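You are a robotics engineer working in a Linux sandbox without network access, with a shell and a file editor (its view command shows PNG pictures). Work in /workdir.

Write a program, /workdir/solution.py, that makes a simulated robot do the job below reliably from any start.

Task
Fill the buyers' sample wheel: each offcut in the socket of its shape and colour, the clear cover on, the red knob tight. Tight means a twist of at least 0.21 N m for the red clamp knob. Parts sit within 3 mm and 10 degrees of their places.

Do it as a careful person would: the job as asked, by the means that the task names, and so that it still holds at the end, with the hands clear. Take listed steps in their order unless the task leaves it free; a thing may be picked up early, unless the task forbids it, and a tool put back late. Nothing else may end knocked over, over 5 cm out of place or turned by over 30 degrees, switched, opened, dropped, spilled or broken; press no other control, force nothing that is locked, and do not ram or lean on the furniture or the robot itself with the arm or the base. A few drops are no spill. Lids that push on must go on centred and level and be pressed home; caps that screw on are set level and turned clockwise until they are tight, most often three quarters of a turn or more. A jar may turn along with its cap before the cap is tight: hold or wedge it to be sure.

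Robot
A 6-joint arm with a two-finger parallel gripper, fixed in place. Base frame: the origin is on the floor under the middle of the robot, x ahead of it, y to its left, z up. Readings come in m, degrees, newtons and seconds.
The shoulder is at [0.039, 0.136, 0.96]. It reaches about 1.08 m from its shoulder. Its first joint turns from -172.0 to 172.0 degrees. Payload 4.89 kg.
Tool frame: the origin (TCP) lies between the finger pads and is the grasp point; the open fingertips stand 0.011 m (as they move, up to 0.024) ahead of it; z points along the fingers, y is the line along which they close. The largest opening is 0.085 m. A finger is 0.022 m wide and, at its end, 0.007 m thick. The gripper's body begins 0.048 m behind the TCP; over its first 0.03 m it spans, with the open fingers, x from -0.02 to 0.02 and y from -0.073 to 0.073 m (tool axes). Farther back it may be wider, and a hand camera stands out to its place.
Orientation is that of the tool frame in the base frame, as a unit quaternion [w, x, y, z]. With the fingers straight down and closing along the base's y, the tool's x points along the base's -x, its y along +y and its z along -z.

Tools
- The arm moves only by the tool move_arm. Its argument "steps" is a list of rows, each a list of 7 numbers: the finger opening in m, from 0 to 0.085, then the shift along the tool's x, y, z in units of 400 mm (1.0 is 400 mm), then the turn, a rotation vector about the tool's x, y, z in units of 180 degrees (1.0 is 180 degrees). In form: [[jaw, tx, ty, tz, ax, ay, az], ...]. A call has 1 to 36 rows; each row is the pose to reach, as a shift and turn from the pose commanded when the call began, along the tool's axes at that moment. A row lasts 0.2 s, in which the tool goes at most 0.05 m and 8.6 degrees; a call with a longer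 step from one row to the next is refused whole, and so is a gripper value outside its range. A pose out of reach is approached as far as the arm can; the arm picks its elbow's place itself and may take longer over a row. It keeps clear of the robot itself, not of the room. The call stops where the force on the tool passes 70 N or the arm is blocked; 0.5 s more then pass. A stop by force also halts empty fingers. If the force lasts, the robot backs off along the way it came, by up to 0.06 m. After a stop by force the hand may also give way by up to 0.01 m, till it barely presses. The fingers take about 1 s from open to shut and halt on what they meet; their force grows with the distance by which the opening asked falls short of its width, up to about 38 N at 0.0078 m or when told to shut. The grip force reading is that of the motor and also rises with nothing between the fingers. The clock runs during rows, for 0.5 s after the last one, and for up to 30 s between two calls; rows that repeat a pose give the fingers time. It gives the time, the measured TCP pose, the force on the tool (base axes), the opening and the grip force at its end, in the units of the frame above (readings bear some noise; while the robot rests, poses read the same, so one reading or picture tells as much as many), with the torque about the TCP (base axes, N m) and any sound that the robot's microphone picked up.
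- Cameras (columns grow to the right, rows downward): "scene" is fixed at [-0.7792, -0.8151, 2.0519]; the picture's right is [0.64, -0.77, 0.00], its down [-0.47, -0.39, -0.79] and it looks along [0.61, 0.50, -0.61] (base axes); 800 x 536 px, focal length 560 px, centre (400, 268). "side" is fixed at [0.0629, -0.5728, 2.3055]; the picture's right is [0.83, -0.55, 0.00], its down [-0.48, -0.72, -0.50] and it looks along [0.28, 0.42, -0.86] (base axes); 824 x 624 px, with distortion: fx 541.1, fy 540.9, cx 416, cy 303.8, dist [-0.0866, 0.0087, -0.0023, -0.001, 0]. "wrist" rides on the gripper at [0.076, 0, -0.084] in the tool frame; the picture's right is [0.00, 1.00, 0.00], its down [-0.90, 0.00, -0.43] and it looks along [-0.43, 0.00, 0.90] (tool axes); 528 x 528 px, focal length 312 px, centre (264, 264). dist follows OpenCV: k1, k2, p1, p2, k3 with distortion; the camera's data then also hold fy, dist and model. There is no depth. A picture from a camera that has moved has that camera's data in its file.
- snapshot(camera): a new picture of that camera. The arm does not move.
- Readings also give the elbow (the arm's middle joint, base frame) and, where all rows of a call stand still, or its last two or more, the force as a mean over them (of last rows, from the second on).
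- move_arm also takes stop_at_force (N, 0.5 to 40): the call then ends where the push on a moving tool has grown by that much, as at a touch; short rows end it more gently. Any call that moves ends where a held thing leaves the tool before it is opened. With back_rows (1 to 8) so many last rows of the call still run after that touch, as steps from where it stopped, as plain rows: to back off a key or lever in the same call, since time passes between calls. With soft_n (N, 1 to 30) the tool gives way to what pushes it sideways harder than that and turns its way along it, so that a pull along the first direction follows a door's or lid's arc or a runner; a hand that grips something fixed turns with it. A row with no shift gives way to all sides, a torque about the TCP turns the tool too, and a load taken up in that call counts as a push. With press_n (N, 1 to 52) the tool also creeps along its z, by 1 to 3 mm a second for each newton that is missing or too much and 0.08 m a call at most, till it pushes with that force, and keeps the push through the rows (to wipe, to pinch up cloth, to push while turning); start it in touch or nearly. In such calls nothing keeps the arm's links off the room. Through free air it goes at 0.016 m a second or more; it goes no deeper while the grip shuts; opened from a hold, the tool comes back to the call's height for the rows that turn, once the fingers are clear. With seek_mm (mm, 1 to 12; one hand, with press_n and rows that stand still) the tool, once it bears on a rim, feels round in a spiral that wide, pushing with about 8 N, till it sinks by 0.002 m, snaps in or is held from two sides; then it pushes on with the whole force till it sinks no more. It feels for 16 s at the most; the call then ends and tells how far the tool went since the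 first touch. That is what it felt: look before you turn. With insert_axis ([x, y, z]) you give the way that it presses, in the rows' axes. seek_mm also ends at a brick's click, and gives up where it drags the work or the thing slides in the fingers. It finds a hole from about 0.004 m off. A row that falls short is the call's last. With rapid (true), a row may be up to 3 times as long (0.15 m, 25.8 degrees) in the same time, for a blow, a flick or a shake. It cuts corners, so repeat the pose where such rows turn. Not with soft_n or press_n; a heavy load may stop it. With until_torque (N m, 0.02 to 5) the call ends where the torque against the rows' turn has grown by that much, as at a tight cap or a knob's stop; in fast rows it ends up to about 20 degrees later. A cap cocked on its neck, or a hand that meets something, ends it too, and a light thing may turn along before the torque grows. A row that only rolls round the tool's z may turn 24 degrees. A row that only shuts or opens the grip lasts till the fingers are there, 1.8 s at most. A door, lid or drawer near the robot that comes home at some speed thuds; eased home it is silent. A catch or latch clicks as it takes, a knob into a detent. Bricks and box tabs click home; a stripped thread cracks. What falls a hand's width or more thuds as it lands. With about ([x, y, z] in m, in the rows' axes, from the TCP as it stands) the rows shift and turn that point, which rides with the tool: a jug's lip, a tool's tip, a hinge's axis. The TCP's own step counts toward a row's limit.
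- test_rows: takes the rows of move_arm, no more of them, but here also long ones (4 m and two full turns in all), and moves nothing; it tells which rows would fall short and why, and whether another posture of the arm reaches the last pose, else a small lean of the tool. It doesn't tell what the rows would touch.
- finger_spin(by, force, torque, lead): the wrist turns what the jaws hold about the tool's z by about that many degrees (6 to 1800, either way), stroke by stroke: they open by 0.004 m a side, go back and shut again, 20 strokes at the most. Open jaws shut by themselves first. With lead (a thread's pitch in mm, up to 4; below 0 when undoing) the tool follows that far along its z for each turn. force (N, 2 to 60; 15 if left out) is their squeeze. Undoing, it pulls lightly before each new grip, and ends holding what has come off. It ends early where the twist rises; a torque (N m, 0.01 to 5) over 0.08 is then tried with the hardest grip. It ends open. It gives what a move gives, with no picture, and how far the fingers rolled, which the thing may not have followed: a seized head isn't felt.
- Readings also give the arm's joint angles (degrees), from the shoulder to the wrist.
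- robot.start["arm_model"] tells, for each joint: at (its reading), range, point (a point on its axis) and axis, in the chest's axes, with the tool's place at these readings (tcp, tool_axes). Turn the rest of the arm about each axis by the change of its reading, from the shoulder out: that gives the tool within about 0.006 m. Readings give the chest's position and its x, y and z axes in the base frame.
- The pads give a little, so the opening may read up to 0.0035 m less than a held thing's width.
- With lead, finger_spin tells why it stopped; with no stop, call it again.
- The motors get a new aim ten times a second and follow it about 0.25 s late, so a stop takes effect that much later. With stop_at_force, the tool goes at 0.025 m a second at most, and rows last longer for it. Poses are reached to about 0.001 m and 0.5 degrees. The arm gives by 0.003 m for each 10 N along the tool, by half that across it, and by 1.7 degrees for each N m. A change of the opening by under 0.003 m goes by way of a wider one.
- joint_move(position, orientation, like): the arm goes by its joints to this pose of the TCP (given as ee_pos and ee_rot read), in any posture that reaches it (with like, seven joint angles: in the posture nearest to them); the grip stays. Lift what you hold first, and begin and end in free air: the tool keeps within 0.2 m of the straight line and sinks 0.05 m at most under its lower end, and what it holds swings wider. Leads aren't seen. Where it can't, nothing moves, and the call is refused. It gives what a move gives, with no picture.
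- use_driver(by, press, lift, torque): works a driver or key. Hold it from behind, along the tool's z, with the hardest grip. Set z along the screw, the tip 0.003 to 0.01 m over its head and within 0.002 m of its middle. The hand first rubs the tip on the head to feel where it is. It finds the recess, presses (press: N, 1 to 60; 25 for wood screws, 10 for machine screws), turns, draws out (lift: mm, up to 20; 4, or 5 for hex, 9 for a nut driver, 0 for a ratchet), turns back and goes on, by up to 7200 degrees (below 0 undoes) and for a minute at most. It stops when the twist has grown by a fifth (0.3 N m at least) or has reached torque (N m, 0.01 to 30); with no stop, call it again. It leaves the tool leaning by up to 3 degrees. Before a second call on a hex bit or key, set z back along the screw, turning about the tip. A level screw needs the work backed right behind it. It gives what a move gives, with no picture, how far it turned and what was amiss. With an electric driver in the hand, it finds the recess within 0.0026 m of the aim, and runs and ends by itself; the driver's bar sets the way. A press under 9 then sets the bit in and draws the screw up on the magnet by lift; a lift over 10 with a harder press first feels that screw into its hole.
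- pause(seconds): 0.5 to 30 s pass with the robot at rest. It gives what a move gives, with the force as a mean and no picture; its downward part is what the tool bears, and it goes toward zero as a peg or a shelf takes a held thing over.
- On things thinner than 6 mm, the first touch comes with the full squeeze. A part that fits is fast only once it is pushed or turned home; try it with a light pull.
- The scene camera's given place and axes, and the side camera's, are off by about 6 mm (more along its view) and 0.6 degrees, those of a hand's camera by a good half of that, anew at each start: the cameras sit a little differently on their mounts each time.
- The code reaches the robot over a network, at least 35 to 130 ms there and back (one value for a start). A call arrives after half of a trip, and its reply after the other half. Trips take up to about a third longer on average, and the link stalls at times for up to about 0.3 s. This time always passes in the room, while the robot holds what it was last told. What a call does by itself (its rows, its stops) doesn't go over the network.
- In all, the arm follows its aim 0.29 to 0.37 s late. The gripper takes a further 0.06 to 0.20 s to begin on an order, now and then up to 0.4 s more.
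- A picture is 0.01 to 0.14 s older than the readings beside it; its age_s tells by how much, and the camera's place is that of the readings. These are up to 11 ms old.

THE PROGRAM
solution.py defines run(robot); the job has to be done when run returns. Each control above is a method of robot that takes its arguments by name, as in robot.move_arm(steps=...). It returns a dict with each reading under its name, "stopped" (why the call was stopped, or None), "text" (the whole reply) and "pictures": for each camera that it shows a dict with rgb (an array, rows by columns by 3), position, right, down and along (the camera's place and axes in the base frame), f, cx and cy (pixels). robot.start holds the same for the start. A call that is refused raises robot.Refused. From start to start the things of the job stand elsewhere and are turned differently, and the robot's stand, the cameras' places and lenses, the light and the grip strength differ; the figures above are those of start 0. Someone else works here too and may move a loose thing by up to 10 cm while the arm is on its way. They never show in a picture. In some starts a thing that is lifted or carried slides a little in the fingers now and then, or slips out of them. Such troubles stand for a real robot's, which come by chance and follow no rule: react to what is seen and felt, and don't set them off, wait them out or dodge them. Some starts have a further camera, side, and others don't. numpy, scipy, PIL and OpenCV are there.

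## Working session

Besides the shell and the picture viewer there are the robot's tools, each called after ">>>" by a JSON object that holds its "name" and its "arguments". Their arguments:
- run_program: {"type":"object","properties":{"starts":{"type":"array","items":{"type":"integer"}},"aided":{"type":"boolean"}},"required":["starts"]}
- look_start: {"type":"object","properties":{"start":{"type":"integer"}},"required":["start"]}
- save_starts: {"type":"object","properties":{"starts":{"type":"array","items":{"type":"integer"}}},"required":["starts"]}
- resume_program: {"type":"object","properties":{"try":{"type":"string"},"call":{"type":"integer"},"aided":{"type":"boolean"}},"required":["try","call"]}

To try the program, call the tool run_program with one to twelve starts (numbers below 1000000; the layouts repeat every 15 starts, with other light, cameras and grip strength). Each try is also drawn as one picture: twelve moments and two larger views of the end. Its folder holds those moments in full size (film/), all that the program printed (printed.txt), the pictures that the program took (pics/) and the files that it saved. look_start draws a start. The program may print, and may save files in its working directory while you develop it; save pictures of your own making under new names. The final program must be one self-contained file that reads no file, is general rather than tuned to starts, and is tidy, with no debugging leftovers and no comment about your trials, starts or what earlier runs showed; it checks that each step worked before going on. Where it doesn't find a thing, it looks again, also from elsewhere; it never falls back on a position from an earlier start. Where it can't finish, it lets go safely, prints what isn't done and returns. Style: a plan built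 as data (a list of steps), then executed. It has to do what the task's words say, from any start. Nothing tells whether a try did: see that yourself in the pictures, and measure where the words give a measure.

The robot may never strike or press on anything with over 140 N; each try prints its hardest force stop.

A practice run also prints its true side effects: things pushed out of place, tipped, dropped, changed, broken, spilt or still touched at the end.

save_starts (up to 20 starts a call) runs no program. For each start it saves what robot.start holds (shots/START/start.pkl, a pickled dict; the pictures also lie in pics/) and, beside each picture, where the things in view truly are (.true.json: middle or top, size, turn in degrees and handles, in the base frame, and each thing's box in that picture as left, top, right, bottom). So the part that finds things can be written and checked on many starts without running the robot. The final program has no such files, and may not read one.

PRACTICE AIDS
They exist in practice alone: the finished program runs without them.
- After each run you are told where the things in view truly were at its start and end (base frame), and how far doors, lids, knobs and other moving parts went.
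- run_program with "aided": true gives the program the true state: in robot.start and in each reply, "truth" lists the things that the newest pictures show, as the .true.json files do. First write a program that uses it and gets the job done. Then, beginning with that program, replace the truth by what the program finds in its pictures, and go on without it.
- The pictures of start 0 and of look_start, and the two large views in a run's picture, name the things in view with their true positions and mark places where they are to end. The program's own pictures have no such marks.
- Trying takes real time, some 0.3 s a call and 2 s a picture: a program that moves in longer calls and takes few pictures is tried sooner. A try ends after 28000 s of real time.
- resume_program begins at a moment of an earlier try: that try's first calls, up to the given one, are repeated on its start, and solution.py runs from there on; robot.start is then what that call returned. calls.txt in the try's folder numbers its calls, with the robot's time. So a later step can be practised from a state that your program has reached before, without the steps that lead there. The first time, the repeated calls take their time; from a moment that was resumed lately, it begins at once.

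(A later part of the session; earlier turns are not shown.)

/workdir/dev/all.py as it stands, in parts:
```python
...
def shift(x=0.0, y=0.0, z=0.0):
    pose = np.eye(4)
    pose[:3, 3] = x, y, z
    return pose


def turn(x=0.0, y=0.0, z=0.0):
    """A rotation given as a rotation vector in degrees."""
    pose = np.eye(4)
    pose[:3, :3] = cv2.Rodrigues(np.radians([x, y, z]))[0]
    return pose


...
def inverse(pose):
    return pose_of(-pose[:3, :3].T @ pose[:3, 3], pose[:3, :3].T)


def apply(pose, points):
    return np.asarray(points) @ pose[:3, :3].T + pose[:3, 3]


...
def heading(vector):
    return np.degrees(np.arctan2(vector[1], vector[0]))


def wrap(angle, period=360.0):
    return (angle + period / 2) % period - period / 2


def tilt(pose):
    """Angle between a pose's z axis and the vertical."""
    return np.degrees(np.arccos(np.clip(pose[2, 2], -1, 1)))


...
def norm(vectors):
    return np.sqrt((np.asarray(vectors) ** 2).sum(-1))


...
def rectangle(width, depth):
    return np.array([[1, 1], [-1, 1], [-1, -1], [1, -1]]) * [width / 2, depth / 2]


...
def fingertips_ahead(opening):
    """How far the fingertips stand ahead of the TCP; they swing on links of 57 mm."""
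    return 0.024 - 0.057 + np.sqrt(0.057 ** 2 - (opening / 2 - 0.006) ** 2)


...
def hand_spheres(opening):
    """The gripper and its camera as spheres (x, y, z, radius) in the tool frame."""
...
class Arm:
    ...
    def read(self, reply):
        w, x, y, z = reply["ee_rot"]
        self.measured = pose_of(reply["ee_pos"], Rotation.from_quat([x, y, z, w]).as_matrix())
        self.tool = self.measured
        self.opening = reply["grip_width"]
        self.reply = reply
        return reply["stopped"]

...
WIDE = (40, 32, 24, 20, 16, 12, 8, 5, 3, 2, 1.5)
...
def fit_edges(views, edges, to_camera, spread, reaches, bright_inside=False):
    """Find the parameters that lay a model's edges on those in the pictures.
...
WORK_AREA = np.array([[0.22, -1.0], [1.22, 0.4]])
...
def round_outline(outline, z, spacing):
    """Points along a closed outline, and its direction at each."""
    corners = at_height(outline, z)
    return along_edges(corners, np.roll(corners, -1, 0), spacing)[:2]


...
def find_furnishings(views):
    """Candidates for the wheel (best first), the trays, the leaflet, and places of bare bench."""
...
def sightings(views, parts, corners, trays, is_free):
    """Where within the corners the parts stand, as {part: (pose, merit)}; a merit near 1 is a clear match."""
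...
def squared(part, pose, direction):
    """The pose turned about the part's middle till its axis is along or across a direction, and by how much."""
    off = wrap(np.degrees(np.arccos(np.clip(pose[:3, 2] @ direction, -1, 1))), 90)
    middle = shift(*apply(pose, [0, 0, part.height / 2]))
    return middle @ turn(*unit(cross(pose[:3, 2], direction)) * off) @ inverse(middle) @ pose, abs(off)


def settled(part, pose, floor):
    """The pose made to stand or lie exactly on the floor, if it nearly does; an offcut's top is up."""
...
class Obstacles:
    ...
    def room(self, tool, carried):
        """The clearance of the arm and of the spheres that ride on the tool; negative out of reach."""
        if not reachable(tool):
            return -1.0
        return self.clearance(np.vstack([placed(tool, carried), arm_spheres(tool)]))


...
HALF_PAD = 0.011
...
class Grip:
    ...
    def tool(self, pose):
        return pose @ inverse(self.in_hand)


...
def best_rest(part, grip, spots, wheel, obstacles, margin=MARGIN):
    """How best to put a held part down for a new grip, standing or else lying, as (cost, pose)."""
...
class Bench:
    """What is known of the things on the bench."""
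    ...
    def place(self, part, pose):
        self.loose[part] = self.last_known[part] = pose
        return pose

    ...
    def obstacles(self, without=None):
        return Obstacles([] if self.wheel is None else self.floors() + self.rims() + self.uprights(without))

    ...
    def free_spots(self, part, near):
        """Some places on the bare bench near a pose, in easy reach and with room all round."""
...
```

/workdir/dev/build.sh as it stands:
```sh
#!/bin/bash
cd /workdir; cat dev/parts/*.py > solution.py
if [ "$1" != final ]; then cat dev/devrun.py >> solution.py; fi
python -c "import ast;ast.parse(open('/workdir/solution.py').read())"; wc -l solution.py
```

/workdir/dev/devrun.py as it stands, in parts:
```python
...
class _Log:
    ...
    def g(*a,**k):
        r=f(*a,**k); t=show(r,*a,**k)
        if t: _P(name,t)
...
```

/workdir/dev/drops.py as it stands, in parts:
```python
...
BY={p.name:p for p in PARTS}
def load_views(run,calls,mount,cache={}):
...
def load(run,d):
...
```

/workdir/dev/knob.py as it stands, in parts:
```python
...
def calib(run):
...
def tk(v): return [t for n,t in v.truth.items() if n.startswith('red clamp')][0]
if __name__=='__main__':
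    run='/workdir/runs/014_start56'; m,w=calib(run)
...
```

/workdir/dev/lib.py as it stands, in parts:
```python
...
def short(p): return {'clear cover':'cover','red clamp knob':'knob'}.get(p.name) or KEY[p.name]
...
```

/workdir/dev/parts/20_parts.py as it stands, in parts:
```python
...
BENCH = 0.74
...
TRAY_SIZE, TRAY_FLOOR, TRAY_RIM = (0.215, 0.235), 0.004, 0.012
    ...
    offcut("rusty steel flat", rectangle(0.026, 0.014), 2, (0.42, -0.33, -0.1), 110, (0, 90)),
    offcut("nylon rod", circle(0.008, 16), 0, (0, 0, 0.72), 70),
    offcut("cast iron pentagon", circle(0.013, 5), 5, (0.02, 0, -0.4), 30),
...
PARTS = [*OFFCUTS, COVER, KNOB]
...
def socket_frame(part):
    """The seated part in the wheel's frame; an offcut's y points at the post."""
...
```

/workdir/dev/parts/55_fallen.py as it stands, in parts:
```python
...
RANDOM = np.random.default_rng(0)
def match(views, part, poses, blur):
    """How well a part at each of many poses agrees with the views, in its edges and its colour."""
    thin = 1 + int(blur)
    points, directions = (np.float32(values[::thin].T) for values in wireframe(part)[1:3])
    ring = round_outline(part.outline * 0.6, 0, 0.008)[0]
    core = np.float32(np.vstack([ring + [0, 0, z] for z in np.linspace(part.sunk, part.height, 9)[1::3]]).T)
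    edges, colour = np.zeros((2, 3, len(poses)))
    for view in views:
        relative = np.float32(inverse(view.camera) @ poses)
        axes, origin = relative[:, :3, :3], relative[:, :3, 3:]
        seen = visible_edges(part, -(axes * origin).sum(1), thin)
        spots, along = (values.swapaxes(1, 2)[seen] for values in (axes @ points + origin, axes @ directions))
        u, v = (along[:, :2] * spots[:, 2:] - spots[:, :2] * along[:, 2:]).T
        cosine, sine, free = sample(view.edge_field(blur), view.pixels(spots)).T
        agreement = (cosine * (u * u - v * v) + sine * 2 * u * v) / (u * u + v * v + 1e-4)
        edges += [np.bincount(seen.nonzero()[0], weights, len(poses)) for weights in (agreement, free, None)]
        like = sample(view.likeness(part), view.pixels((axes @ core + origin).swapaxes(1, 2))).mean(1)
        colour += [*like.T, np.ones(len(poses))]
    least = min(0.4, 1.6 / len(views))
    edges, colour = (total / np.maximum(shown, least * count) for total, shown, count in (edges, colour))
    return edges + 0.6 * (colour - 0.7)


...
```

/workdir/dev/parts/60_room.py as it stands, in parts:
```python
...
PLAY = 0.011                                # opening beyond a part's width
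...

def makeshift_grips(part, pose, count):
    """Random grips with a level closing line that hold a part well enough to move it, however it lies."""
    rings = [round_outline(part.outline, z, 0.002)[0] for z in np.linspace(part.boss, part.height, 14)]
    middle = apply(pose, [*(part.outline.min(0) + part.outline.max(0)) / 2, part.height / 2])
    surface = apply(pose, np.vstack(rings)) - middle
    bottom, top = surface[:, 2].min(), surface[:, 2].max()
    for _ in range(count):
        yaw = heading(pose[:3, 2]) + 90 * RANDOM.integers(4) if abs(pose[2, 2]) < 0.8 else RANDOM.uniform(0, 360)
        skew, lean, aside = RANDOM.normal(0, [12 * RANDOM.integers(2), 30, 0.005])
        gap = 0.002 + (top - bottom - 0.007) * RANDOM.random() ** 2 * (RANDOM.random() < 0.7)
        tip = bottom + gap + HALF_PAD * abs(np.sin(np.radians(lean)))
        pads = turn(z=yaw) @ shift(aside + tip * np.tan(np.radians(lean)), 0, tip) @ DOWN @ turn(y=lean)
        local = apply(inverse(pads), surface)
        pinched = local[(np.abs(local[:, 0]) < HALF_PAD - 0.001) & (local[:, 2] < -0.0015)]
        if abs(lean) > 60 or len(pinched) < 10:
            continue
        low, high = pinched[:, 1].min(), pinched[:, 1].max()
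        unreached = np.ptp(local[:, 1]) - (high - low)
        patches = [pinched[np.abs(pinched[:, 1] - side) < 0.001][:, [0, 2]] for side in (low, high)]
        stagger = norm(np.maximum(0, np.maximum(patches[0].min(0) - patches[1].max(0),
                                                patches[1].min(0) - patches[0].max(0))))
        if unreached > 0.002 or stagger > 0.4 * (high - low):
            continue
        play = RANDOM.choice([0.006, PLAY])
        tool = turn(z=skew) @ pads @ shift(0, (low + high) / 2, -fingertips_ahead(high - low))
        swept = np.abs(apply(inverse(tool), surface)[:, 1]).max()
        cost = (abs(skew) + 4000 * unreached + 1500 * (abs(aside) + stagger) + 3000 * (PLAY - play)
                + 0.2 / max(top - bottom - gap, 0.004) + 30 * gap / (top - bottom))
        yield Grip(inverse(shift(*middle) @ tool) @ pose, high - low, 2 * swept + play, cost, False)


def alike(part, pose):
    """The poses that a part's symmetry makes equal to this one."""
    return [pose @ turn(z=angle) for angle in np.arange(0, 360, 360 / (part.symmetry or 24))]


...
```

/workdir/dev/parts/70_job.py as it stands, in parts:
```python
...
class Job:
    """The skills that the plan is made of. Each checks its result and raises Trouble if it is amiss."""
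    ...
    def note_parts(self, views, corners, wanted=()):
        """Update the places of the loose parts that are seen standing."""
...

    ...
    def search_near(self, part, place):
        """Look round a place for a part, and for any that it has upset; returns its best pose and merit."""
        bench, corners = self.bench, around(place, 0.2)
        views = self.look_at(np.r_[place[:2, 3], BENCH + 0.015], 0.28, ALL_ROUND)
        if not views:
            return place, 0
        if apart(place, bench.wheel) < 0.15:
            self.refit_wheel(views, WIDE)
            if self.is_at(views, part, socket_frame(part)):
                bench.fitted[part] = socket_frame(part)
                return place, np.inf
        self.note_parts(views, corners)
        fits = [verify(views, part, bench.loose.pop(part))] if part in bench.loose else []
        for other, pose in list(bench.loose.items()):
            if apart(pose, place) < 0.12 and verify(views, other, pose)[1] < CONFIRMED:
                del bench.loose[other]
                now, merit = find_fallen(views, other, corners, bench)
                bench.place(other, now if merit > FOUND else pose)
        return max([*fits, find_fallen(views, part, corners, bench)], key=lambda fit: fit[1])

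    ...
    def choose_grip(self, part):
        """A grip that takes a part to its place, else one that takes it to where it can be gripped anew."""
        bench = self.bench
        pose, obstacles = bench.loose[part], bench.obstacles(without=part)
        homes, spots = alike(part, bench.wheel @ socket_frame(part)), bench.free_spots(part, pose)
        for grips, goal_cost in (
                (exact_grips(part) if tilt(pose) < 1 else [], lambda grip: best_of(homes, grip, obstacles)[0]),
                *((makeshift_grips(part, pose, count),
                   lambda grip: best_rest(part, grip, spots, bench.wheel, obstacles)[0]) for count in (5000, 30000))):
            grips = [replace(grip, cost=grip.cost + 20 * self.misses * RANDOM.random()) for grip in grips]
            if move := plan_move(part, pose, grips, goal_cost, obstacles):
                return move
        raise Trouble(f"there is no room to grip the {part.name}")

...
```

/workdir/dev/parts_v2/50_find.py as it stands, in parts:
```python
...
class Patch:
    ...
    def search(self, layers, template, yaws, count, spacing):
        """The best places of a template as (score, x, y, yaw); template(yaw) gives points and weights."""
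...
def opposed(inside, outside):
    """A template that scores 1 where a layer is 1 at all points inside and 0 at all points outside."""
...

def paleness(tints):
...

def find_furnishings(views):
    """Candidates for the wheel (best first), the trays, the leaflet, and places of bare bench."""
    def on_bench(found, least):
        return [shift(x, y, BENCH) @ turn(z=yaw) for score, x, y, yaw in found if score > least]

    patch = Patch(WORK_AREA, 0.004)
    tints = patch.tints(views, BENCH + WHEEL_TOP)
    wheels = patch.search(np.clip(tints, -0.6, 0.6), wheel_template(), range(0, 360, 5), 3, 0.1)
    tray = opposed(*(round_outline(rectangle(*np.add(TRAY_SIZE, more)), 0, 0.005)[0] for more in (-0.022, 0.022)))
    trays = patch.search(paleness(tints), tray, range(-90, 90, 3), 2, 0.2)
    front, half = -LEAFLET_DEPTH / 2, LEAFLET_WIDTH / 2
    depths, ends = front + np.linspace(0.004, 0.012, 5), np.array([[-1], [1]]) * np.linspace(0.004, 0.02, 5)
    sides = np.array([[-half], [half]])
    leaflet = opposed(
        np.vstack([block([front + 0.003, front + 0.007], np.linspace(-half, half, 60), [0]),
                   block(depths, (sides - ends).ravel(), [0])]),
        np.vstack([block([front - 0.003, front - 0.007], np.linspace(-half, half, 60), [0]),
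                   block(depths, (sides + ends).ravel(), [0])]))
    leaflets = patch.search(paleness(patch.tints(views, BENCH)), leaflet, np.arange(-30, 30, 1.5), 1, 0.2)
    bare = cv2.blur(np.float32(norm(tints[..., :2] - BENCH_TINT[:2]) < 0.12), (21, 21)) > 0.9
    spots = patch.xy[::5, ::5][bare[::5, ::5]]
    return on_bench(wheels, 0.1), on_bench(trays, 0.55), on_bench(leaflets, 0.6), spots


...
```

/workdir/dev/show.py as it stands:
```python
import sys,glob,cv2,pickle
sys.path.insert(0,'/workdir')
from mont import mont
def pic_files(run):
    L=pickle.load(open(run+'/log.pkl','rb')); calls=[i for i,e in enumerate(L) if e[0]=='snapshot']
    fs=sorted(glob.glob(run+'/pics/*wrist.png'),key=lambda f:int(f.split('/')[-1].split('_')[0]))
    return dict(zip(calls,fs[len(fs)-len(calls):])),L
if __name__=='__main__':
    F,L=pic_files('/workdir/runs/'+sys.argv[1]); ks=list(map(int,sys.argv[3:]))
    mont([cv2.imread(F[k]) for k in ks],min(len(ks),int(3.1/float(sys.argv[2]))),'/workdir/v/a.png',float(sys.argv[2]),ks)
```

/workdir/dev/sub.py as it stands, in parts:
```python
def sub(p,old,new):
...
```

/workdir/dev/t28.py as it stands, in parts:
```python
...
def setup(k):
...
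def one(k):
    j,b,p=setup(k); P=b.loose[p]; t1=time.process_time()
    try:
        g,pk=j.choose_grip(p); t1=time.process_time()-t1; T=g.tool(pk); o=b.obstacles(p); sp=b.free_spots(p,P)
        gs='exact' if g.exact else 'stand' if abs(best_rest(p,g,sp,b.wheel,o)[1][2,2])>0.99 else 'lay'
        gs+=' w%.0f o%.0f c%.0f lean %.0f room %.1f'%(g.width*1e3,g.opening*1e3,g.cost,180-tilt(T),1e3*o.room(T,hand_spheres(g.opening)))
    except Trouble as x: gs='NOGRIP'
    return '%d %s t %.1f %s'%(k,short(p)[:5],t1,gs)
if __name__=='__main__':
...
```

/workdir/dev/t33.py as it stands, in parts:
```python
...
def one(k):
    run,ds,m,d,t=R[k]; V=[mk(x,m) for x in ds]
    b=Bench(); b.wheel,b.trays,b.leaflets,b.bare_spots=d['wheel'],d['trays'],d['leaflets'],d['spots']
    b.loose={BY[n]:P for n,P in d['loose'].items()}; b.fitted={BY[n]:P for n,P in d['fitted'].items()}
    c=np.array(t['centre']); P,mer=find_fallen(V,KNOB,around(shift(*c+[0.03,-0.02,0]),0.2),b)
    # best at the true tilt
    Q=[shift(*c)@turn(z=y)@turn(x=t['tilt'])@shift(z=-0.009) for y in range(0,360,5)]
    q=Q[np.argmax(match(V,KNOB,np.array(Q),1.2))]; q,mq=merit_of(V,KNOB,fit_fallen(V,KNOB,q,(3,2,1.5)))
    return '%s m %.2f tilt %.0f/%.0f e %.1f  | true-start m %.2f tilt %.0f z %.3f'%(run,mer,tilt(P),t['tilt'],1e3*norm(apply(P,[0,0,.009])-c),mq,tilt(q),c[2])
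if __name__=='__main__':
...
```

```bash
cd /workdir/dev; export OMP_NUM_THREADS=1 OPENBLAS_NUM_THREADS=1; nproc; cat lib.py | head -20; cat > t40.py <<'E'
from drops import *
from knob import calib
import multiprocessing as mp
cv2.setNumThreads(1)
def bench_of(run,call,name,centre,yaw):
    m,w=calib(run); F,L=pic_files(run); V=load_views(run,list(F)[:8],m); b=Bench(); b.wheel=w
    _,b.trays,b.leaflets,b.bare_spots=find_furnishings(V)
    S=sightings(V,PARTS,WORK_AREA,b.trays,b.is_free); p=BY[name]; i=PARTS.index(p)
    for q in PARTS[:i]: b.fitted[q]=socket_frame(q)
    for q in PARTS[i+1:]:
        if q in S: b.place(q,S[q][0])
    return b,L[0][2]
def lying(p,c,yaw): return shift(*c)@turn(z=yaw)@turn(x=90)@shift(z=-p.height/2)
def depth_of(p,g):
    rings=np.vstack([round_outline(p.outline,z,0.002)[0] for z in np.linspace(p.boss,p.height,14)])
    l=apply(shift(z=-fingertips_ahead(g.width))@g.in_hand,rings); ins=np.minimum(HALF_PAD-abs(l[:,0]),-l[:,2])
    return ins
if __name__=='__main__':
    out=[]
    for run,cs in (('/workdir/runs/019_start81',[((0.8169,-0.0285,0.752),-175.6),((0.8218,-0.0145,0.752),-178.8),((0.828,0,0.752),180)]),
                   ('/workdir/runs/019_start75',[((0.904,-0.2026,0.748),-123),((0.8908,-0.189,0.748),-108),((0.875,-0.185,0.748),-98),((0.8755,-0.1856,0.748),-82.5),((0.8905,-0.1875,0.748),79),((0.857,-0.186,0.748),86)])):
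        b,st=bench_of(run,0,'nylon rod',None,None)
        for c,y in cs: out.append((b.wheel,b.trays,b.leaflets,b.bare_spots,{q.name:P for q,P in b.loose.items()},{q.name:P for q,P in b.fitted.items()},st,lying(BY['nylon rod'],c,y)))
        print([(t[:2,3],heading(t[:3,0])) for t in b.trays])
        print([(t['name'],t['centre'],t['yaw']) for t in pic_files(run)[1][0][2]['truth'] if 'tray' in t['name']])
    pickle.dump(out,open('rim_cases.pkl','wb'))
E
cd ..; dev/build.sh; cd dev; time python t40.py
```

```text
1
import glob,sys,time
sys.path.insert(0,'/workdir'); sys.path.insert(0,'/workdir/dev')
exec(compile(''.join(open(f).read() for f in sorted(glob.glob('/workdir/dev/parts/*.py'))),'/workdir/dev/all.py','exec'))
open('/workdir/dev/all.py','w').write(''.join(open(f).read() for f in sorted(glob.glob('/workdir/dev/parts/*.py'))))
from data import *
from mont import mont
np.set_printoptions(precision=2,suppress=True,linewidth=200)
class FakeRobot:
    def snapshot(s,camera): return {'pictures':{'wrist':s.pic}}
def views_of(run,mount=None,only=None):
    T,P=read(run); r=FakeRobot(); r.start=P[0][2]; a=Arm(r); V=[]
    if mount is not None: a.mount=mount
    for tag,pic,last,truth in P:
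        if only and not tag.startswith(only): continue
        a.read(last); r.pic=pic; v=a.snapshot(); v.tag=tag; v.raw=pic['rgb']; v.truth={KEY.get(t['name'],t['name']):t for t in truth or []}; V.append(v)
    return T,V,a
def short(p): return {'clear cover':'cover','red clamp knob':'knob'}.get(p.name) or KEY[p.name]
def true_pose(p,t):
    o=p.outline; mid=(o.max(0)+o.min(0))/2
    return shift(*t['centre'][:2],t['foot_top_z'][0])@turn(z=t['yaw'])@shift(-mid[0],-mid[1])
1685 solution.py
[(array([ 0.74, -0.61]), np.float64(0.0)), (array([ 0.72, -0.02]), np.float64(0.0))]
[('offcut tray', [0.73, -0.02, 0.746], -90.0)]
[(array([ 0.85, -0.66]), np.float64(3.0000000000000004)), (array([ 0.83, -0.07]), np.float64(0.0))]
[]
real	0m30.233s
user	0m29.295s
sys	0m0.747s
```

```bash
cd /workdir/dev; export OMP_NUM_THREADS=1 OPENBLAS_NUM_THREADS=1; cat > t41.py <<'E'
from drops import *
cv2.setNumThreads(1)
def depth(p,g):
    rings=np.vstack([round_outline(p.outline,z,0.002)[0] for z in np.linspace(p.boss,p.height,14)])
    l=apply(shift(z=-fingertips_ahead(g.width))@g.in_hand,rings); ins=np.minimum(HALF_PAD-abs(l[:,0]),-l[:,2])
    return ins.max()
def report(j,b,p):
    P=b.loose[p]; t1=time.process_time()
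    try:
        g,pk=j.choose_grip(p); t1=time.process_time()-t1; T=g.tool(pk); o=b.obstacles(p); sp=b.free_spots(p,P)
        gs='exact' if g.exact else 'stand' if abs(best_rest(p,g,sp,b.wheel,o)[1][2,2])>0.99 else 'lay'
        sk=squared(p,g.in_hand,[0,1,0])[1]
        gs+=' w%.0f o%.0f c%.0f lean %.0f skew %.0f deep %.1f room %.1f'%(g.width*1e3,g.opening*1e3,g.cost,180-tilt(T),sk,1e3*depth(p,g),1e3*o.room(T,hand_spheres(g.opening)))
    except Trouble as x: gs='NOGRIP'; t1=time.process_time()-t1
    return '%s t %.1f %s'%(short(p)[:5],t1,gs)
if __name__=='__main__':
  for k,(w,tr,lf,sp,lo,fi,st,P) in enumerate(pickle.load(open('rim_cases.pkl','rb'))):
    b=Bench(); b.wheel,b.trays,b.leaflets,b.bare_spots=w,tr,lf,sp
    b.loose={BY[n]:Q for n,Q in lo.items()}; b.fitted={BY[n]:Q for n,Q in fi.items()}; p=BY['nylon rod']; b.loose[p]=P
    class R: start=st
    j=Job(R); j.bench=b; print(k,(1e3*tr[1][:2,3]).round(),report(j,b,p),flush=True)
E
python t41.py; python - <<'E'
import pickle
for r in ('019_start75','019_start81'):
    L=pickle.load(open('/workdir/runs/%s/log.pkl'%r,'rb'))
    s={}
    for n,k,x in L[:200]:
        for t in x.get('truth',[]):
            if 'tray' in t['name']: s[t['name']]=t
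    print(s)
E
```

```text
0 [720. -24.] nylon t 8.6 lay w40 o51 c19 lean 50 skew 0 deep 3.6 room 3.6
1 [720. -24.] nylon t 7.7 stand w14 o27 c55 lean 49 skew 0 deep 4.3 room 4.2
2 [720. -24.] nylon t 6.3 stand w14 o27 c59 lean 38 skew 0 deep 4.2 room 5.4
3 [832. -68.] nylon t 5.7 lay w40 o52 c32 lean 39 skew 4 deep 3.3 room 2.6
4 [832. -68.] nylon t 31.1 lay w40 o49 c58 lean 40 skew 14 deep 4.7 room 2.6
5 [832. -68.] nylon t 4.2 lay w40 o48 c116 lean 13 skew 35 deep 4.7 room 3.5
6 [832. -68.] nylon t 36.4 lay w40 o47 c83 lean 14 skew 6 deep 2.3 room 2.1
7 [832. -68.] nylon t 39.7 lay w40 o53 c59 lean 21 skew 11 deep 3.1 room 3.8
8 [832. -68.] nylon t 44.1 NOGRIP
{'offcut tray': {'name': 'offcut tray', 'centre': [0.83, -0.07, 0.746], 'size': [0.23, 0.21, 0.012], 'yaw': -90.0, 'tilt': 0, 'foot_top_z': [0.74, 0.752]}, 'cover tray': {'name': 'cover tray', 'centre': [0.846, -0.653, 0.746], 'size': [0.24, 0.22, 0.012], 'yaw': -86.0, 'tilt': 0, 'foot_top_z': [0.74, 0.752]}}
{'offcut tray': {'name': 'offcut tray', 'centre': [0.73, -0.02, 0.746], 'size': [0.23, 0.21, 0.012], 'yaw': -90.0, 'tilt': 0, 'foot_top_z': [0.74, 0.752]}, 'cover tray': {'name': 'cover tray', 'centre': [0.739, -0.612, 0.746], 'size': [0.24, 0.22, 0.012], 'yaw': -89.0, 'tilt': 0, 'foot_top_z': [0.74, 0.752]}}
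```

```bash
cd /workdir/dev; export OMP_NUM_THREADS=1 OPENBLAS_NUM_THREADS=1; cat sub.py; grep -n "tray\|TRAY" parts/*.py | cut -c1-170; cat > t42.py <<'E'
from drops import *
from knob import calib
def fit_tray(views,tray,size,z,reaches):
    def moved(p): return tray@shift(p[0],p[1])@turn(z=p[2])
    found,sup=fit_edges(views,lambda eye: round_outline(rectangle(*size),z,0.006),lambda v,p: inverse(v.camera)@moved(p)@np.diag([1+p[3],1+p[3],1,1]),[0.005,0.005,2,0.02],reaches,bright_inside=True)
    return moved(found),np.multiply(size,1+found[3]),sup
for run in sorted(glob.glob('/workdir/runs/019_*'))+sorted(glob.glob('/workdir/runs/014_*'))[:5]:
    m,w=calib(run); F,L=pic_files(run); V=load_views(run,list(F)[:8],m)
    T={}
    for n,k,x in L[:40]:
        for t in x.get('truth',[]):
            if 'tray' in t['name']: T[t['name']]=t
    for tr in find_furnishings(V)[1]:
        if not T: continue
        t=min(T.values(),key=lambda t:norm(t['centre'][:2]-tr[:2,3]))
        s='%s %s raw %s'%(run[-7:],t['name'][:5],1e3*(tr[:2,3]-t['centre'][:2]))
        for z in (0.012,0.009):
            P,S,sup=fit_tray(V,tr,TRAY_SIZE,z,WIDE[4:]); s+=' | %s yaw %.1f size %s sup %.2f'%((1e3*(P[:2,3]-t['centre'][:2])).round(1),wrap(heading(P[:3,0])-t['yaw'],90),(1e3*(S-t['size'][1::-1])).round(1),sup)
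        print(s,flush=True)
E
python t42.py
```

```text
def sub(p,old,new):
    p='/workdir/dev/parts/'+p; s=open(p).read(); assert s.count(old)==1,(p,old,s.count(old)); open(p,'w').write(s.replace(old,new))
parts/20_parts.py:5:TRAY_SIZE, TRAY_FLOOR, TRAY_RIM = (0.215, 0.235), 0.004, 0.012
parts/50_find.py:102:    """Candidates for the wheel (best first), the trays, the leaflet, and places of bare bench."""
parts/50_find.py:109:    tray = opposed(*(round_outline(rectangle(*np.add(TRAY_SIZE, more)), 0, 0.005)[0] for more in (-0.022, 0.022)))
parts/50_find.py:110:    trays = patch.search(paleness(tints), tray, range(-90, 90, 3), 2, 0.2)
parts/50_find.py:122:    return on_bench(wheels, 0.1), on_bench(trays, 0.55), on_bench(leaflets, 0.6), spots
parts/50_find.py:125:def floor_under(xy, trays):
parts/50_find.py:128:    for tray in trays:
parts/50_find.py:129:        inside = np.abs((xy - tray[:2, 3]) @ tray[:2, :2]) < np.divide(TRAY_SIZE, 2)
parts/50_find.py:130:        height[inside.all(-1)] = BENCH + TRAY_FLOOR
parts/50_find.py:160:def sightings(views, parts, corners, trays, is_free):
parts/50_find.py:163:    floor = floor_under(patch.xy, trays)
parts/50_find.py:170:            pose = shift(x, y, floor_under(np.array([x, y]), trays)) @ turn(z=yaw)
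parts/60_room.py:187:        self.wheel, self.trays, self.leaflets, self.bare_spots = None, [], [], []
parts/60_room.py:198:                *((tray, rectangle(*TRAY_SIZE), TRAY_FLOOR) for tray in self.trays)]
parts/60_room.py:203:        for tray in self.trays:
parts/60_room.py:205:                depth, width = TRAY_SIZE[::-1] if bearing % 180 else TRAY_SIZE
parts/60_room.py:206:                prisms.append((tray @ turn(z=bearing) @ shift(depth / 2 - 0.002), rectangle(0.014, width), TRAY_RIM))
parts/70_job.py:126:        for part, (pose, merit) in sightings(views, parts, corners, bench.trays, bench.is_free).items():
parts/70_job.py:135:            wheels, bench.trays, bench.leaflets, bench.bare_spots = find_furnishings(views)
parts/70_job.py:137:                _, bench.trays, bench.leaflets, bench.bare_spots = find_furnishings(views)
start74 cover raw [0. 3.] | [ 0.1 -0.1] yaw 0.0 size [0.6 1.1] sup 0.84 | [ 1.4 -2.5] yaw -0.1 size [0.1 0.6] sup 0.52
start74 offcu raw [-5.  2.] | [-0.4 -0.1] yaw -0.3 size [0.8 0.4] sup 0.77 | [ 0.1 -0.1] yaw -0.3 size [-0.2 -0.7] sup 0.51
start75 cover raw [ 2. -3.] | [ 1.3 -1.4] yaw -0.2 size [1.  1.5] sup 0.75 | [ 3.7 -3.1] yaw -0.2 size [2.6 3.4] sup 0.53
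start75 offcu raw [2. 2.] | [-0.4  0.1] yaw 0.1 size [1.4 1. ] sup 0.62 | [ 0.7 -0.3] yaw 0.1 size [1.5 1.2] sup 0.50
start76 cover raw [-4.  1.] | [-1.7 -0.5] yaw -0.3 size [0.3 0.7] sup 0.69 | [ 1.4 -1.5] yaw -0.4 size [-1.7 -1.4] sup 0.56
start76 offcu raw [ 0. -6.] | [-0.2  0.1] yaw -0.4 size [1.4 1. ] sup 0.70 | [1.  0.2] yaw -0.4 size [0.7 0.3] sup 0.45
start77 cover raw [-4. -4.] | [-0.9 -0.4] yaw 0.1 size [1.2 1.8] sup 0.74 | [ 0.2 -1.6] yaw 0.1 size [1.4 2. ] sup 0.64
start77 offcu raw [-4. -4.] | [-1.5 -0.2] yaw 0.0 size [0.7 0.3] sup 0.84 | [-0.8 -0.3] yaw 0.0 size [ 0.  -0.4] sup 0.63
start78 cover raw [3. 1.] | [ 0.1 -0.5] yaw 0.2 size [0.6 1.1] sup 0.65 | [-0.5 -1.4] yaw 0.3 size [2.4 3.1] sup 0.44
start78 offcu raw [ 2. -6.] | [-0.3  0.3] yaw 0.1 size [1.4 1. ] sup 0.68 | [-0.3 -0.5] yaw 0.1 size [-0.5 -1. ] sup 0.50
start79 cover raw [-4.  0.] | [0.7 0.7] yaw 0.6 size [1.  1.6] sup 0.88 | [ 2.1 -0.9] yaw 0.7 size [1.7 2.3] sup 0.68
start79 offcu raw [6. 0.] | [-0.2  0.3] yaw 0.2 size [0.6 0.2] sup 0.68 | [ 1.1 -0.2] yaw 0.2 size [-1.1 -1.7] sup 0.49
start80 cover raw [3. 5.] | [ 0.6 -0.7] yaw 0.2 size [0.2 0.7] sup 0.83 | [ 1.6 -2.9] yaw 0.1 size [0.1 0.5] sup 0.48
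start80 offcu raw [4. 0.] | [-0.2 -0.6] yaw -0.2 size [1.5 1.2] sup 0.70 | [ 0.1 -0.3] yaw -0.3 size [-0.2 -0.7] sup 0.51
start81 cover raw [1. 0.] | [-0.4 -0.1] yaw 0.7 size [0.7 1.2] sup 0.63 | [ 0.8 -3.1] yaw 0.7 size [2.6 3.3] sup 0.54
start81 offcu raw [-10.  -4.] | [-1.4 -0. ] yaw 0.2 size [1.7 1.4] sup 0.64 | [ 0.3 -0.8] yaw 0.4 size [3.1 3. ] sup 0.54
start55 cover raw [0. 2.] | [1.5 2.4] yaw 0.8 size [-0.3  0.2] sup 0.44 | [ 0.8 -2.3] yaw 0.9 size [2.5 3.2] sup 0.50
start55 offcu raw [2. 0.] | [-0.4  1.5] yaw 0.3 size [1.7 1.4] sup 0.53 | [1.  0.1] yaw 0.5 size [3.1 2.9] sup 0.42
start56 cover raw [-2.  1.] | [0.1 0.1] yaw 0.1 size [0.6 1.1] sup 0.80 | [ 1.4 -1.1] yaw 0.0 size [-0.1  0.4] sup 0.62
start56 offcu raw [5. 1.] | [-0.5 -0.8] yaw 0.5 size [1.  0.7] sup 0.82 | [ 0.4 -1.7] yaw 0.5 size [ 0.2 -0.3] sup 0.55
start57 cover raw [-4.  1.] | [-1.  -0.5] yaw -0.6 size [1.1 1.7] sup 0.79 | [ 0.3 -2.1] yaw -0.6 size [0.7 1.3] sup 0.61
start57 offcu raw [0. 6.] | [-1.   0.3] yaw -0.1 size [1.5 1.1] sup 0.72 | [1.1 0.4] yaw -0.3 size [3.3 3.1] sup 0.44
start58 cover raw [3. 5.] | [-1.   1.3] yaw -0.8 size [0.9 1.5] sup 0.65 | [-1.1  0.4] yaw -0.9 size [2.4 3.1] sup 0.54
start58 offcu raw [ 2. -2.] | [-0.6 -0.2] yaw -0.4 size [1.4 1. ] sup 0.63 | [0.4 0.8] yaw -0.4 size [1.8 1.5] sup 0.36
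start60 cover raw [-2. -3.] | [-0.7  1.2] yaw -0.3 size [0.8 1.3] sup 0.76 | [ 1.3 -2.4] yaw -0.3 size [2.7 3.4] sup 0.63
start60 offcu raw [6. 6.] | [-0.4  1.5] yaw 0.2 size [1.7 1.4] sup 0.62 | [-0.6  0.1] yaw 0.1 size [3.2 3.1] sup 0.48
```

```bash
cd /workdir/dev; python - <<'E'
import pickle
for r in ('019_start75','019_start81'):
    L=pickle.load(open('/workdir/runs/%s/log.pkl'%r,'rb'))
    s={}
    for i,(n,k,x) in enumerate(L[:440]):
        for t in x.get('truth',[]):
            if 'offcut tray' in t['name'] or ('nylon rod' in t['name'] and 'socket' not in t['name'] and i>200):
                v=(t['centre'],t['yaw'],t['tilt'],t['foot_top_z'])
                if s.get(t['name'])!=v and (t['name'] not in s or max(abs(a-b) for a,b in zip(v[0],s[t['name']][0]))>0.0015): print(r,i,t['name'],v); s[t['name']]=v
E
```

```text
019_start75 5 offcut tray ([0.83, -0.07, 0.746], -90.0, 0, [0.74, 0.752])
019_start75 201 nylon rod ([0.85, -0.163, 0.83], 158.0, 0, [0.81, 0.85])
019_start75 202 nylon rod ([0.875, -0.225, 0.83], -158.0, 5, [0.809, 0.851])
019_start75 203 nylon rod ([0.903, -0.202, 0.748], 56.0, 90, [0.738, 0.757])
019_start75 224 nylon rod ([0.89, -0.189, 0.748], 71.0, 90, [0.738, 0.757])
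019_start75 224 offcut tray ([0.83, -0.062, 0.746], -89.0, 0, [0.74, 0.752])
019_start75 243 nylon rod ([0.876, -0.185, 0.748], 81.0, 90, [0.738, 0.757])
019_start75 244 offcut tray ([0.83, -0.06, 0.746], -88.0, 0, [0.74, 0.752])
019_start75 262 nylon rod ([0.878, -0.19, 0.748], 85.0, 90, [0.737, 0.759])
019_start75 263 nylon rod ([0.88, -0.185, 0.748], 86.0, 90, [0.74, 0.757])
019_start75 281 nylon rod ([0.875, -0.183, 0.748], 97.0, 90, [0.738, 0.757])
019_start75 282 nylon rod ([0.876, -0.185, 0.748], 98.0, 90, [0.74, 0.756])
019_start75 300 nylon rod ([0.891, -0.183, 0.748], 97.0, 90, [0.738, 0.757])
019_start75 319 nylon rod ([0.891, -0.188, 0.748], 78.0, 90, [0.738, 0.757])
019_start75 319 offcut tray ([0.828, -0.062, 0.746], -89.0, 0, [0.74, 0.752])
019_start75 363 nylon rod ([0.873, -0.187, 0.748], 80.0, 90, [0.738, 0.758])
019_start75 382 nylon rod ([0.856, -0.186, 0.748], 85.0, 90, [0.738, 0.758])
019_start75 401 nylon rod ([0.84, -0.191, 0.748], 93.0, 90, [0.738, 0.757])
019_start75 401 offcut tray ([0.833, -0.068, 0.746], -87.0, 0, [0.74, 0.752])
019_start75 423 nylon rod ([0.84, -0.191, 0.814], 93.0, 90, [0.805, 0.823])
019_start75 425 nylon rod ([0.7, -0.258, 0.814], 150.0, 90, [0.803, 0.824])
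019_start75 427 nylon rod ([0.7, -0.261, 0.773], 150.0, 90, [0.762, 0.784])
019_start75 428 nylon rod ([0.699, -0.26, 0.748], 150.0, 90, [0.737, 0.759])
019_start75 429 nylon rod ([0.697, -0.259, 0.748], 150.0, 90, [0.737, 0.759])
019_start81 0 offcut tray ([0.73, -0.02, 0.746], -90.0, 0, [0.74, 0.752])
019_start81 201 nylon rod ([0.817, -0.029, 0.752], -176.0, 90, [0.741, 0.763])
019_start81 215 nylon rod ([0.823, -0.013, 0.752], 177.0, 90, [0.741, 0.763])
019_start81 235 nylon rod ([0.825, 0.001, 0.752], -180.0, 90, [0.741, 0.763])
019_start81 255 nylon rod ([0.828, 0.0, 0.752], -180.0, 90, [0.741, 0.763])
019_start81 255 offcut tray ([0.734, -0.019, 0.746], -90.0, 0, [0.74, 0.752])
019_start81 276 nylon rod ([0.83, 0.0, 0.817], 180.0, 90, [0.806, 0.828])
019_start81 278 nylon rod ([0.816, 0.161, 0.815], -180.0, 90, [0.803, 0.826])
019_start81 280 nylon rod ([0.822, 0.159, 0.773], -179.0, 89, [0.761, 0.784])
019_start81 281 nylon rod ([0.82, 0.159, 0.748], -179.0, 89, [0.737, 0.759])
019_start81 294 nylon rod ([0.819, 0.158, 0.814], 180.0, 90, [0.803, 0.825])
019_start81 296 nylon rod ([0.721, 0.162, 0.827], -30.0, 1, [0.807, 0.847])
019_start81 298 nylon rod ([0.719, 0.159, 0.784], -31.0, 1, [0.764, 0.804])
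019_start81 299 nylon rod ([0.719, 0.161, 0.76], -31.0, 1, [0.74, 0.78])
019_start81 312 nylon rod ([0.72, 0.161, 0.827], -31.0, 0, [0.807, 0.847])
019_start81 313 nylon rod ([0.791, -0.318, 0.835], -64.0, 1, [0.815, 0.855])
019_start81 315 nylon rod ([0.79, -0.317, 0.799], -64.0, 0, [0.779, 0.819])
019_start81 317 nylon rod ([0.791, -0.315, 0.79], -64.0, 0, [0.77, 0.81])
019_start81 319 nylon rod ([0.791, -0.315, 0.788], -64.0, 1, [0.768, 0.808])
019_start81 320 nylon rod ([0.791, -0.315, 0.772], -64.0, 1, [0.752, 0.792])
```

```bash
cd /workdir/dev; export OMP_NUM_THREADS=1 OPENBLAS_NUM_THREADS=1; cp -r parts parts_v3; python - <<'E'
from sub import sub
sub('50_find.py','''def find_furnishings(views):
    """Candidates for the wheel (best first), the trays, the leaflet, and places of bare bench."""''','''def fit_tray(views, pose, size):
    """A tray's pose and size, refined on the outer edge of its rim where that is seen."""
    def moved(p):
        return pose @ shift(p[0], p[1]) @ turn(z=p[2])
    found, support = fit_edges(views, lambda eye: round_outline(rectangle(*size), TRAY_RIM, 0.006),
                               lambda view, p: inverse(view.camera) @ moved(p) @ np.diag([1 + p[3], 1 + p[3], 1, 1]),
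                               [0.005, 0.005, 2, 0.02], WIDE[4:], bright_inside=True)
    return (moved(found), size * (1 + found[3])) if support > 0.3 else (pose, size)


def find_furnishings(views):
    """Candidates for the wheel (best first), the trays, the leaflet, and places of bare bench."""''')
sub('50_find.py','''    tray = opposed(*(round_outline(rectangle(*np.add(TRAY_SIZE, more)), 0, 0.005)[0] for more in (-0.022, 0.022)))
    trays = patch.search(paleness(tints), tray, range(-90, 90, 3), 2, 0.2)
''','''    tray = opposed(*(round_outline(rectangle(*TRAY_SIZE + more), 0, 0.005)[0] for more in (-0.022, 0.022)))
    trays = patch.search(paleness(tints), tray, range(-90, 90, 3), 2, 0.2)
    trays = [fit_tray(views, pose, TRAY_SIZE) for pose in on_bench(trays, 0.55)]
''')
sub('50_find.py','on_bench(wheels, 0.1), on_bench(trays, 0.55), on','on_bench(wheels, 0.1), trays, on')
sub('50_find.py','''    for tray in trays:
        inside = np.abs((xy - tray[:2, 3]) @ tray[:2, :2]) < np.divide(TRAY_SIZE, 2)''','''    for pose, size in trays:
        inside = np.abs((xy - pose[:2, 3]) @ pose[:2, :2]) < size / 2''')
sub('20_parts.py','= (0.215, 0.235), 0.004','= np.array([0.215, 0.235]), 0.004')
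sub('60_room.py','*((tray, rectangle(*TRAY_SIZE), TRAY_FLOOR) for tray in self.trays)]','*((pose, rectangle(*size), TRAY_FLOOR) for pose, size in self.trays)]')
sub('60_room.py','''        for tray in self.trays:
            for bearing in range(0, 360, 90):
                depth, width = TRAY_SIZE[::-1] if bearing % 180 else TRAY_SIZE
                prisms.append((tray @ turn(z=bearing) @ shift(depth / 2 - 0.002), rectangle(0.014, width), TRAY_RIM))''','''        for (pose, size), bearing in product(self.trays, range(0, 360, 90)):
            depth, width = size[::-1] if bearing % 180 else size
            prisms.append((pose @ turn(z=bearing) @ shift(depth / 2 - 0.003), rectangle(0.007, width), TRAY_RIM))''')
sub('70_job.py','''        self.note_parts(views, corners)
        fits =''','''        bench.trays = [fit_tray(views, *tray) for tray in bench.trays]
        self.note_parts(views, corners)
        fits =''')
sub('70_job.py','20 * self.misses * RANDOM','20 * min(self.misses, 2) * RANDOM')
sub('55_fallen.py','np.maximum(shown, least * count)','np.maximum(shown, least * count + 1e-6)')
# pinch depth
sub('60_room.py','''        pinched = local[(np.abs(local[:, 0]) < HALF_PAD - 0.001) & (local[:, 2] < -0.0015)]
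''','''        pinched = local[depth_in_pads(local) > 0.0015]
''')
sub('60_room.py','''        patches = [pinched[np.abs(pinched[:, 1] - side) < 0.001][:, [0, 2]] for side in (low, high)]
        stagger = norm(np.maximum(0, np.maximum(patches[0].min(0) - patches[1].max(0),
                                                patches[1].min(0) - patches[0].max(0))))
''','''        left, right = (pinched[np.abs(pinched[:, 1] - side) < 0.001] for side in (low, high))
        stagger = norm(np.maximum(0, np.maximum(left.min(0) - right.max(0), right.min(0) - left.max(0)))[::2])
''')
sub('60_room.py','''        swept = np.abs(apply(inverse(tool), surface)[:, 1]).max()
        cost = (abs(skew) + 4000 * unreached + 1500 * (abs(aside) + stagger) + 3000 * (PLAY - play)
                + 0.2 / max(top - bottom - gap, 0.004) + 30 * gap / (top - bottom))
''','''        swept = np.abs(apply(inverse(tool), surface)[:, 1]).max()
        depth = min(depth_in_pads(apply(inverse(turn(z=angle) @ pads) @ pads, patch)).max()
                    for patch in (left, right) for angle in (0, skew))
        cost = (abs(skew) + 4000 * unreached + 1500 * (abs(aside) + stagger) + 3000 * (PLAY - play)
                + 0.2 / max(top - bottom - gap, 0.004) + 30 * gap / (top - bottom) + 30000 * max(0, 0.005 - depth))
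''')
sub('60_room.py','''def makeshift_grips(''','''def depth_in_pads(points):
    """How far points lie within the edges of the pads, in a frame between the fingertips."""
    return np.minimum(HALF_PAD - np.abs(points[:, 0]), -points[:, 2])


def makeshift_grips(''')
E
sed -i 's/b.wheel,b.trays,b.leaflets,b.bare_spots=d\[.wheel.\],d\[.trays.\]/b.wheel,b.trays,b.leaflets,b.bare_spots=d["wheel"],[(t,TRAY_SIZE) for t in d["trays"]]/' drops.py t28.py
sed -i 's/print(\[(t\[:2,3\],heading(t\[:3,0\])) for t in b.trays\])/print(b.trays[1][0][:2,3])/' t40.py; sed -i 's/tr\[1\]\[:2,3\]/tr[1][0][:2,3]/' t41.py
python - <<'E'
s=open('t40.py').read()
s=s.replace("for c,y in cs: out.append((b.wheel,b.trays,","for c,y in cs: out.append((b.wheel,[b.trays[0],(shift(0.004*(c[0]==0.828),0.009*(c[1]<-0.1 and c[0]<0.9))@b.trays[1][0],b.trays[1][1])],")
open('t40.py','w').write(s)
E
python t40.py >/dev/null; python t41.py
```

```text
0 [729. -20.] nylon t 10.9 lay w40 o51 c20 lean 29 skew 0 deep 9.1 room 3.8
1 [729. -20.] nylon t 7.1 lay w40 o51 c21 lean 25 skew 0 deep 8.4 room 3.1
2 [733. -20.] nylon t 6.0 lay w40 o51 c21 lean 37 skew 0 deep 5.9 room 4.0
3 [830. -70.] nylon t 6.1 lay w40 o51 c20 lean 40 skew 0 deep 5.4 room 1.7
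4 [830. -61.] nylon t 7.5 lay w40 o51 c22 lean 40 skew 0 deep 7.6 room 1.3
5 [830. -61.] nylon t 5.1 lay w40 o51 c21 lean 41 skew 0 deep 5.1 room 3.7
6 [830. -61.] nylon t 6.2 lay w40 o53 c33 lean 44 skew 9 deep 9.1 room 3.8
7 [830. -61.] nylon t 5.9 lay w40 o51 c19 lean 44 skew 0 deep 5.7 room 3.4
8 [830. -61.] nylon t 6.9 lay w40 o51 c21 lean 41 skew 0 deep 5.2 room 3.6
```

```bash
cd /workdir/dev; export OMP_NUM_THREADS=1 OPENBLAS_NUM_THREADS=1; cat > t43.py <<'E'
from t41 import *
import t28
for k in list(map(int,sys.argv[1:])) or range(44):
    j,b,p=t28.setup(k); print(k,report(j,b,p),flush=True)
E
timeout 570 python t43.py
```

```text
0 iron t 6.5 lay w40 o51 c43 lean 5 skew 0 deep 7.7 room 3.3
1 zinc t 0.1 exact w23 o34 c0 lean 0 skew 0 deep 11.0 room 1.6
2 steel t 3.4 stand w14 o25 c11 lean 42 skew 0 deep 10.9 room 2.4
3 brass t 23.4 lay w40 o51 c14 lean 29 skew 0 deep 10.7 room 3.5
4 knob t 7.6 stand w32 o43 c21 lean 4 skew 0 deep 10.6 room 2.6
5 lead t 7.7 lay w40 o51 c19 lean 43 skew 0 deep 7.2 room 3.5
6 coppe t 9.3 lay w40 o51 c24 lean 14 skew 1 deep 10.7 room 3.5
7 zinc t 4.7 stand w25 o36 c9 lean 28 skew 0 deep 11.0 room 3.0
8 iron t 7.1 stand w24 o35 c12 lean 38 skew 0 deep 10.9 room 2.8
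9 steel t 5.3 stand w26 o37 c24 lean 46 skew 0 deep 8.4 room 2.9
10 brass t 18.7 lay w40 o51 c13 lean 20 skew 0 deep 10.6 room 3.5
11 knob t 0.0 exact w32 o43 c0 lean 0 skew 0 deep 10.0 room 3.6
12 brass t 4.8 stand w24 o35 c13 lean 37 skew 0 deep 10.9 room 2.8
13 iron t 13.0 stand w24 o35 c19 lean 57 skew 0 deep 10.9 room 3.1
14 steel t 0.0 exact w14 o25 c0 lean 0 skew 0 deep 11.0 room 16.7
15 coppe t 5.3 stand w22 o33 c13 lean 46 skew 0 deep 10.9 room 2.8
16 nylon t 3.2 stand w16 o27 c19 lean 44 skew 0 deep 9.1 room 2.6
17 lead t 6.3 stand w27 o38 c20 lean 52 skew 0 deep 9.3 room 2.9
18 alumi t 0.0 exact w20 o31 c0 lean 0 skew 0 deep 10.0 room 5.0
19 knob t 0.0 exact w32 o43 c0 lean 0 skew 0 deep 10.0 room 3.6
20 brass t 6.8 stand w24 o35 c15 lean 21 skew 0 deep 10.9 room 2.1
21 alumi t 16.8 stand w20 o32 c18 lean 38 skew 0 deep 11.0 room 1.9
22 bakel t 7.8 lay w40 o51 c25 lean 10 skew 0 deep 10.1 room 3.3
23 zinc t 19.4 lay w42 o57 c27 lean 23 skew 13 deep 10.6 room 14.7
24 steel t 22.7 stand w14 o26 c30 lean 41 skew 1 deep 10.6 room 2.4
25 knob t 0.0 exact w32 o43 c0 lean 0 skew 0 deep 10.0 room 3.6
26 iron t 0.1 exact w24 o35 c15 lean 10 skew 0 deep 10.9 room 4.8
27 bakel t 7.1 stand w27 o38 c15 lean 39 skew 0 deep 11.0 room 3.1
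28 steel t 0.0 exact w14 o25 c0 lean 0 skew 0 deep 11.0 room 16.7
29 knob t 0.1 exact w32 o43 c28 lean 28 skew 0 deep 10.7 room 3.0
30 steel t 4.4 stand w26 o37 c22 lean 46 skew 0 deep 8.2 room 3.0
31 brass t 7.2 stand w24 o35 c13 lean 46 skew 0 deep 10.9 room 2.7
32 bakel t 0.0 exact w17 o28 c0 lean 0 skew 0 deep 9.9 room 10.5
33 knob t 0.0 exact w32 o43 c0 lean 0 skew 0 deep 10.0 room 3.6
34 iron t 21.3 lay w40 o51 c13 lean 24 skew 0 deep 10.8 room 3.5
35 brass t 8.9 lay w40 o51 c15 lean 2 skew 0 deep 10.3 room 1.7
36 steel t 0.0 exact w14 o25 c0 lean 0 skew 0 deep 11.0 room 16.8
37 knob t 3.4 lay w32 o43 c28 lean 33 skew 0 deep 8.6 room 4.4
38 zinc t 0.0 exact w23 o34 c0 lean 0 skew 0 deep 11.0 room 5.9
39 brass t 6.5 stand w24 o35 c12 lean 46 skew 0 deep 11.0 room 3.1
40 steel t 2.8 stand w26 o37 c21 lean 30 skew 0 deep 8.4 room 3.0
41 nylon t 5.6 lay w40 o51 c19 lean 42 skew 0 deep 6.0 room 3.6
42 lead t 8.6 lay w40 o51 c30 lean 17 skew 1 deep 8.9 room 3.6
43 knob t 0.0 exact w32 o43 c0 lean 0 skew 0 deep 10.0 room 3.6
```

```bash
cd /workdir/dev; export OMP_NUM_THREADS=1 OPENBLAS_NUM_THREADS=1; cat > t44.py <<'E'
from t41 import *
import t28,lib,re
src=open('parts_v3/60_room.py').read(); old=src[src.index('def makeshift_grips'):src.index('def alike')]
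exec(old,lib.__dict__)
for k in list(map(int,sys.argv[1:])):
    j,b,p=t28.setup(k); print(k,report(j,b,p),flush=True)
E
timeout 570 python t44.py 0 3 5 6 10 22 23 34 35 37 41 42
```

```text
0 iron t 4.8 lay w40 o51 c43 lean 5 skew 0 deep 7.7 room 3.3
3 brass t 15.8 lay w40 o51 c13 lean 26 skew 0 deep 10.8 room 3.5
5 lead t 8.2 lay w40 o51 c19 lean 48 skew 0 deep 7.1 room 3.4
6 coppe t 9.3 lay w40 o51 c23 lean 16 skew 0 deep 10.5 room 3.5
10 brass t 18.7 lay w40 o51 c13 lean 27 skew 0 deep 10.6 room 3.6
22 bakel t 7.0 lay w40 o51 c24 lean 8 skew 0 deep 10.5 room 2.8
23 zinc t 4.2 stand w24 o37 c12 lean 40 skew 0 deep 11.0 room 3.5
34 iron t 17.5 lay w40 o51 c12 lean 35 skew 0 deep 10.6 room 3.5
35 brass t 8.0 lay w40 o51 c14 lean 6 skew 0 deep 10.3 room 1.8
37 knob t 4.5 lay w32 o43 c10 lean 23 skew 0 deep 11.0 room 1.2
41 nylon t 7.8 lay w40 o51 c19 lean 39 skew 0 deep 6.3 room 3.7
42 lead t 4.6 stand w26 o38 c33 lean 45 skew 0 deep 8.2 room 2.9
```

```bash
cd /workdir/dev; export OMP_NUM_THREADS=1 OPENBLAS_NUM_THREADS=1; cat > t45.py <<'E'
from t41 import *
import t28
for k in (23,23,23,42,42):
    j,b,p=t28.setup(k); print(k,'tilt %.0f'%tilt(b.loose[p]),(b.loose[p][:3,3]*1e3).round(),report(j,b,p),flush=True)
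# chains: follow the plan in the model until standing
def chain(j,b,p):
    out=[]
    for _ in range(5):
        if tilt(b.loose[p])<1: break
        try: g,pk=j.choose_grip(p)
        except Trouble: out.append('NOGRIP'); break
        o=b.obstacles(p); c,goal=best_rest(p,g,b.free_spots(p,pk),b.wheel,o)
        out.append('w%.0f c%.0f+%.0f d%.1f->tilt %.0f'%(g.width*1e3,g.cost,c,1e3*depth(p,g),tilt(goal))); b.loose[p]=settled(p,goal,BENCH)
    return out
for k in (23,7,1,38,0,3,5,6,22,37,41,42):
    j,b,p=t28.setup(k)
    if k in(7,1,38):
        s=b.free_spots(p,b.loose[p])[0]; b.loose[p]=shift(*s,BENCH+0.0076)@turn(z=k*20)@turn(x=90)
    print(k,short(p),chain(j,b,p),flush=True)
E
timeout 570 python t45.py
```

```text
23 tilt 77 [ 773. -159.  755.] zinc t 16.1 lay w44 o56 c29 lean 16 skew 13 deep 10.4 room 7.2
23 tilt 77 [ 773. -159.  755.] zinc t 17.7 lay w43 o56 c32 lean 5 skew 13 deep 10.9 room 9.5
23 tilt 77 [ 773. -159.  755.] zinc t 17.5 lay w42 o57 c29 lean 12 skew 13 deep 10.9 room 13.0
42 tilt 89 [790. -11. 750.] lead t 7.7 lay w40 o51 c25 lean 23 skew 1 deep 8.0 room 3.0
42 tilt 89 [790. -11. 750.] lead t 8.3 lay w40 o51 c30 lean 9 skew 1 deep 9.2 room 4.1
23 zinc ['w44 c29+30 d11.0->tilt 69', 'w25 c11+9 d10.9->tilt 0']
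7 zinc ['w40 c17+32 d10.5->tilt 111', 'w25 c12+4 d10.7->tilt 0']
1 zinc ['w40 c18+30 d10.9->tilt 69', 'w25 c9+10 d11.0->tilt 0']
38 zinc ['w40 c19+30 d10.6->tilt 111', 'w25 c12+4 d10.9->tilt 0']
0 iron ['w40 c60+30 d6.0->tilt 90', 'w24 c12+4 d10.9->tilt 0']
3 brass ['w40 c13+30 d11.0->tilt 90', 'w24 c12+3 d10.9->tilt 0']
5 lead ['w40 c20+30 d6.7->tilt 90', 'w40 c14+30 d10.6->tilt 90', 'w27 c17+3 d10.8->tilt 180']
6 copper ['w40 c24+30 d10.5->tilt 90', 'w22 c14+4 d10.8->tilt 180']
22 bakelite ['w40 c27+30 d10.3->tilt 90', 'w27 c18+1 d10.4->tilt 180']
37 knob ['w32 c13+30 d10.8->tilt 90', 'w32 c9+30 d11.0->tilt 90', 'w32 c9+30 d11.0->tilt 90', 'w32 c9+30 d11.0->tilt 90', 'w32 c9+30 d11.0->tilt 90']
```

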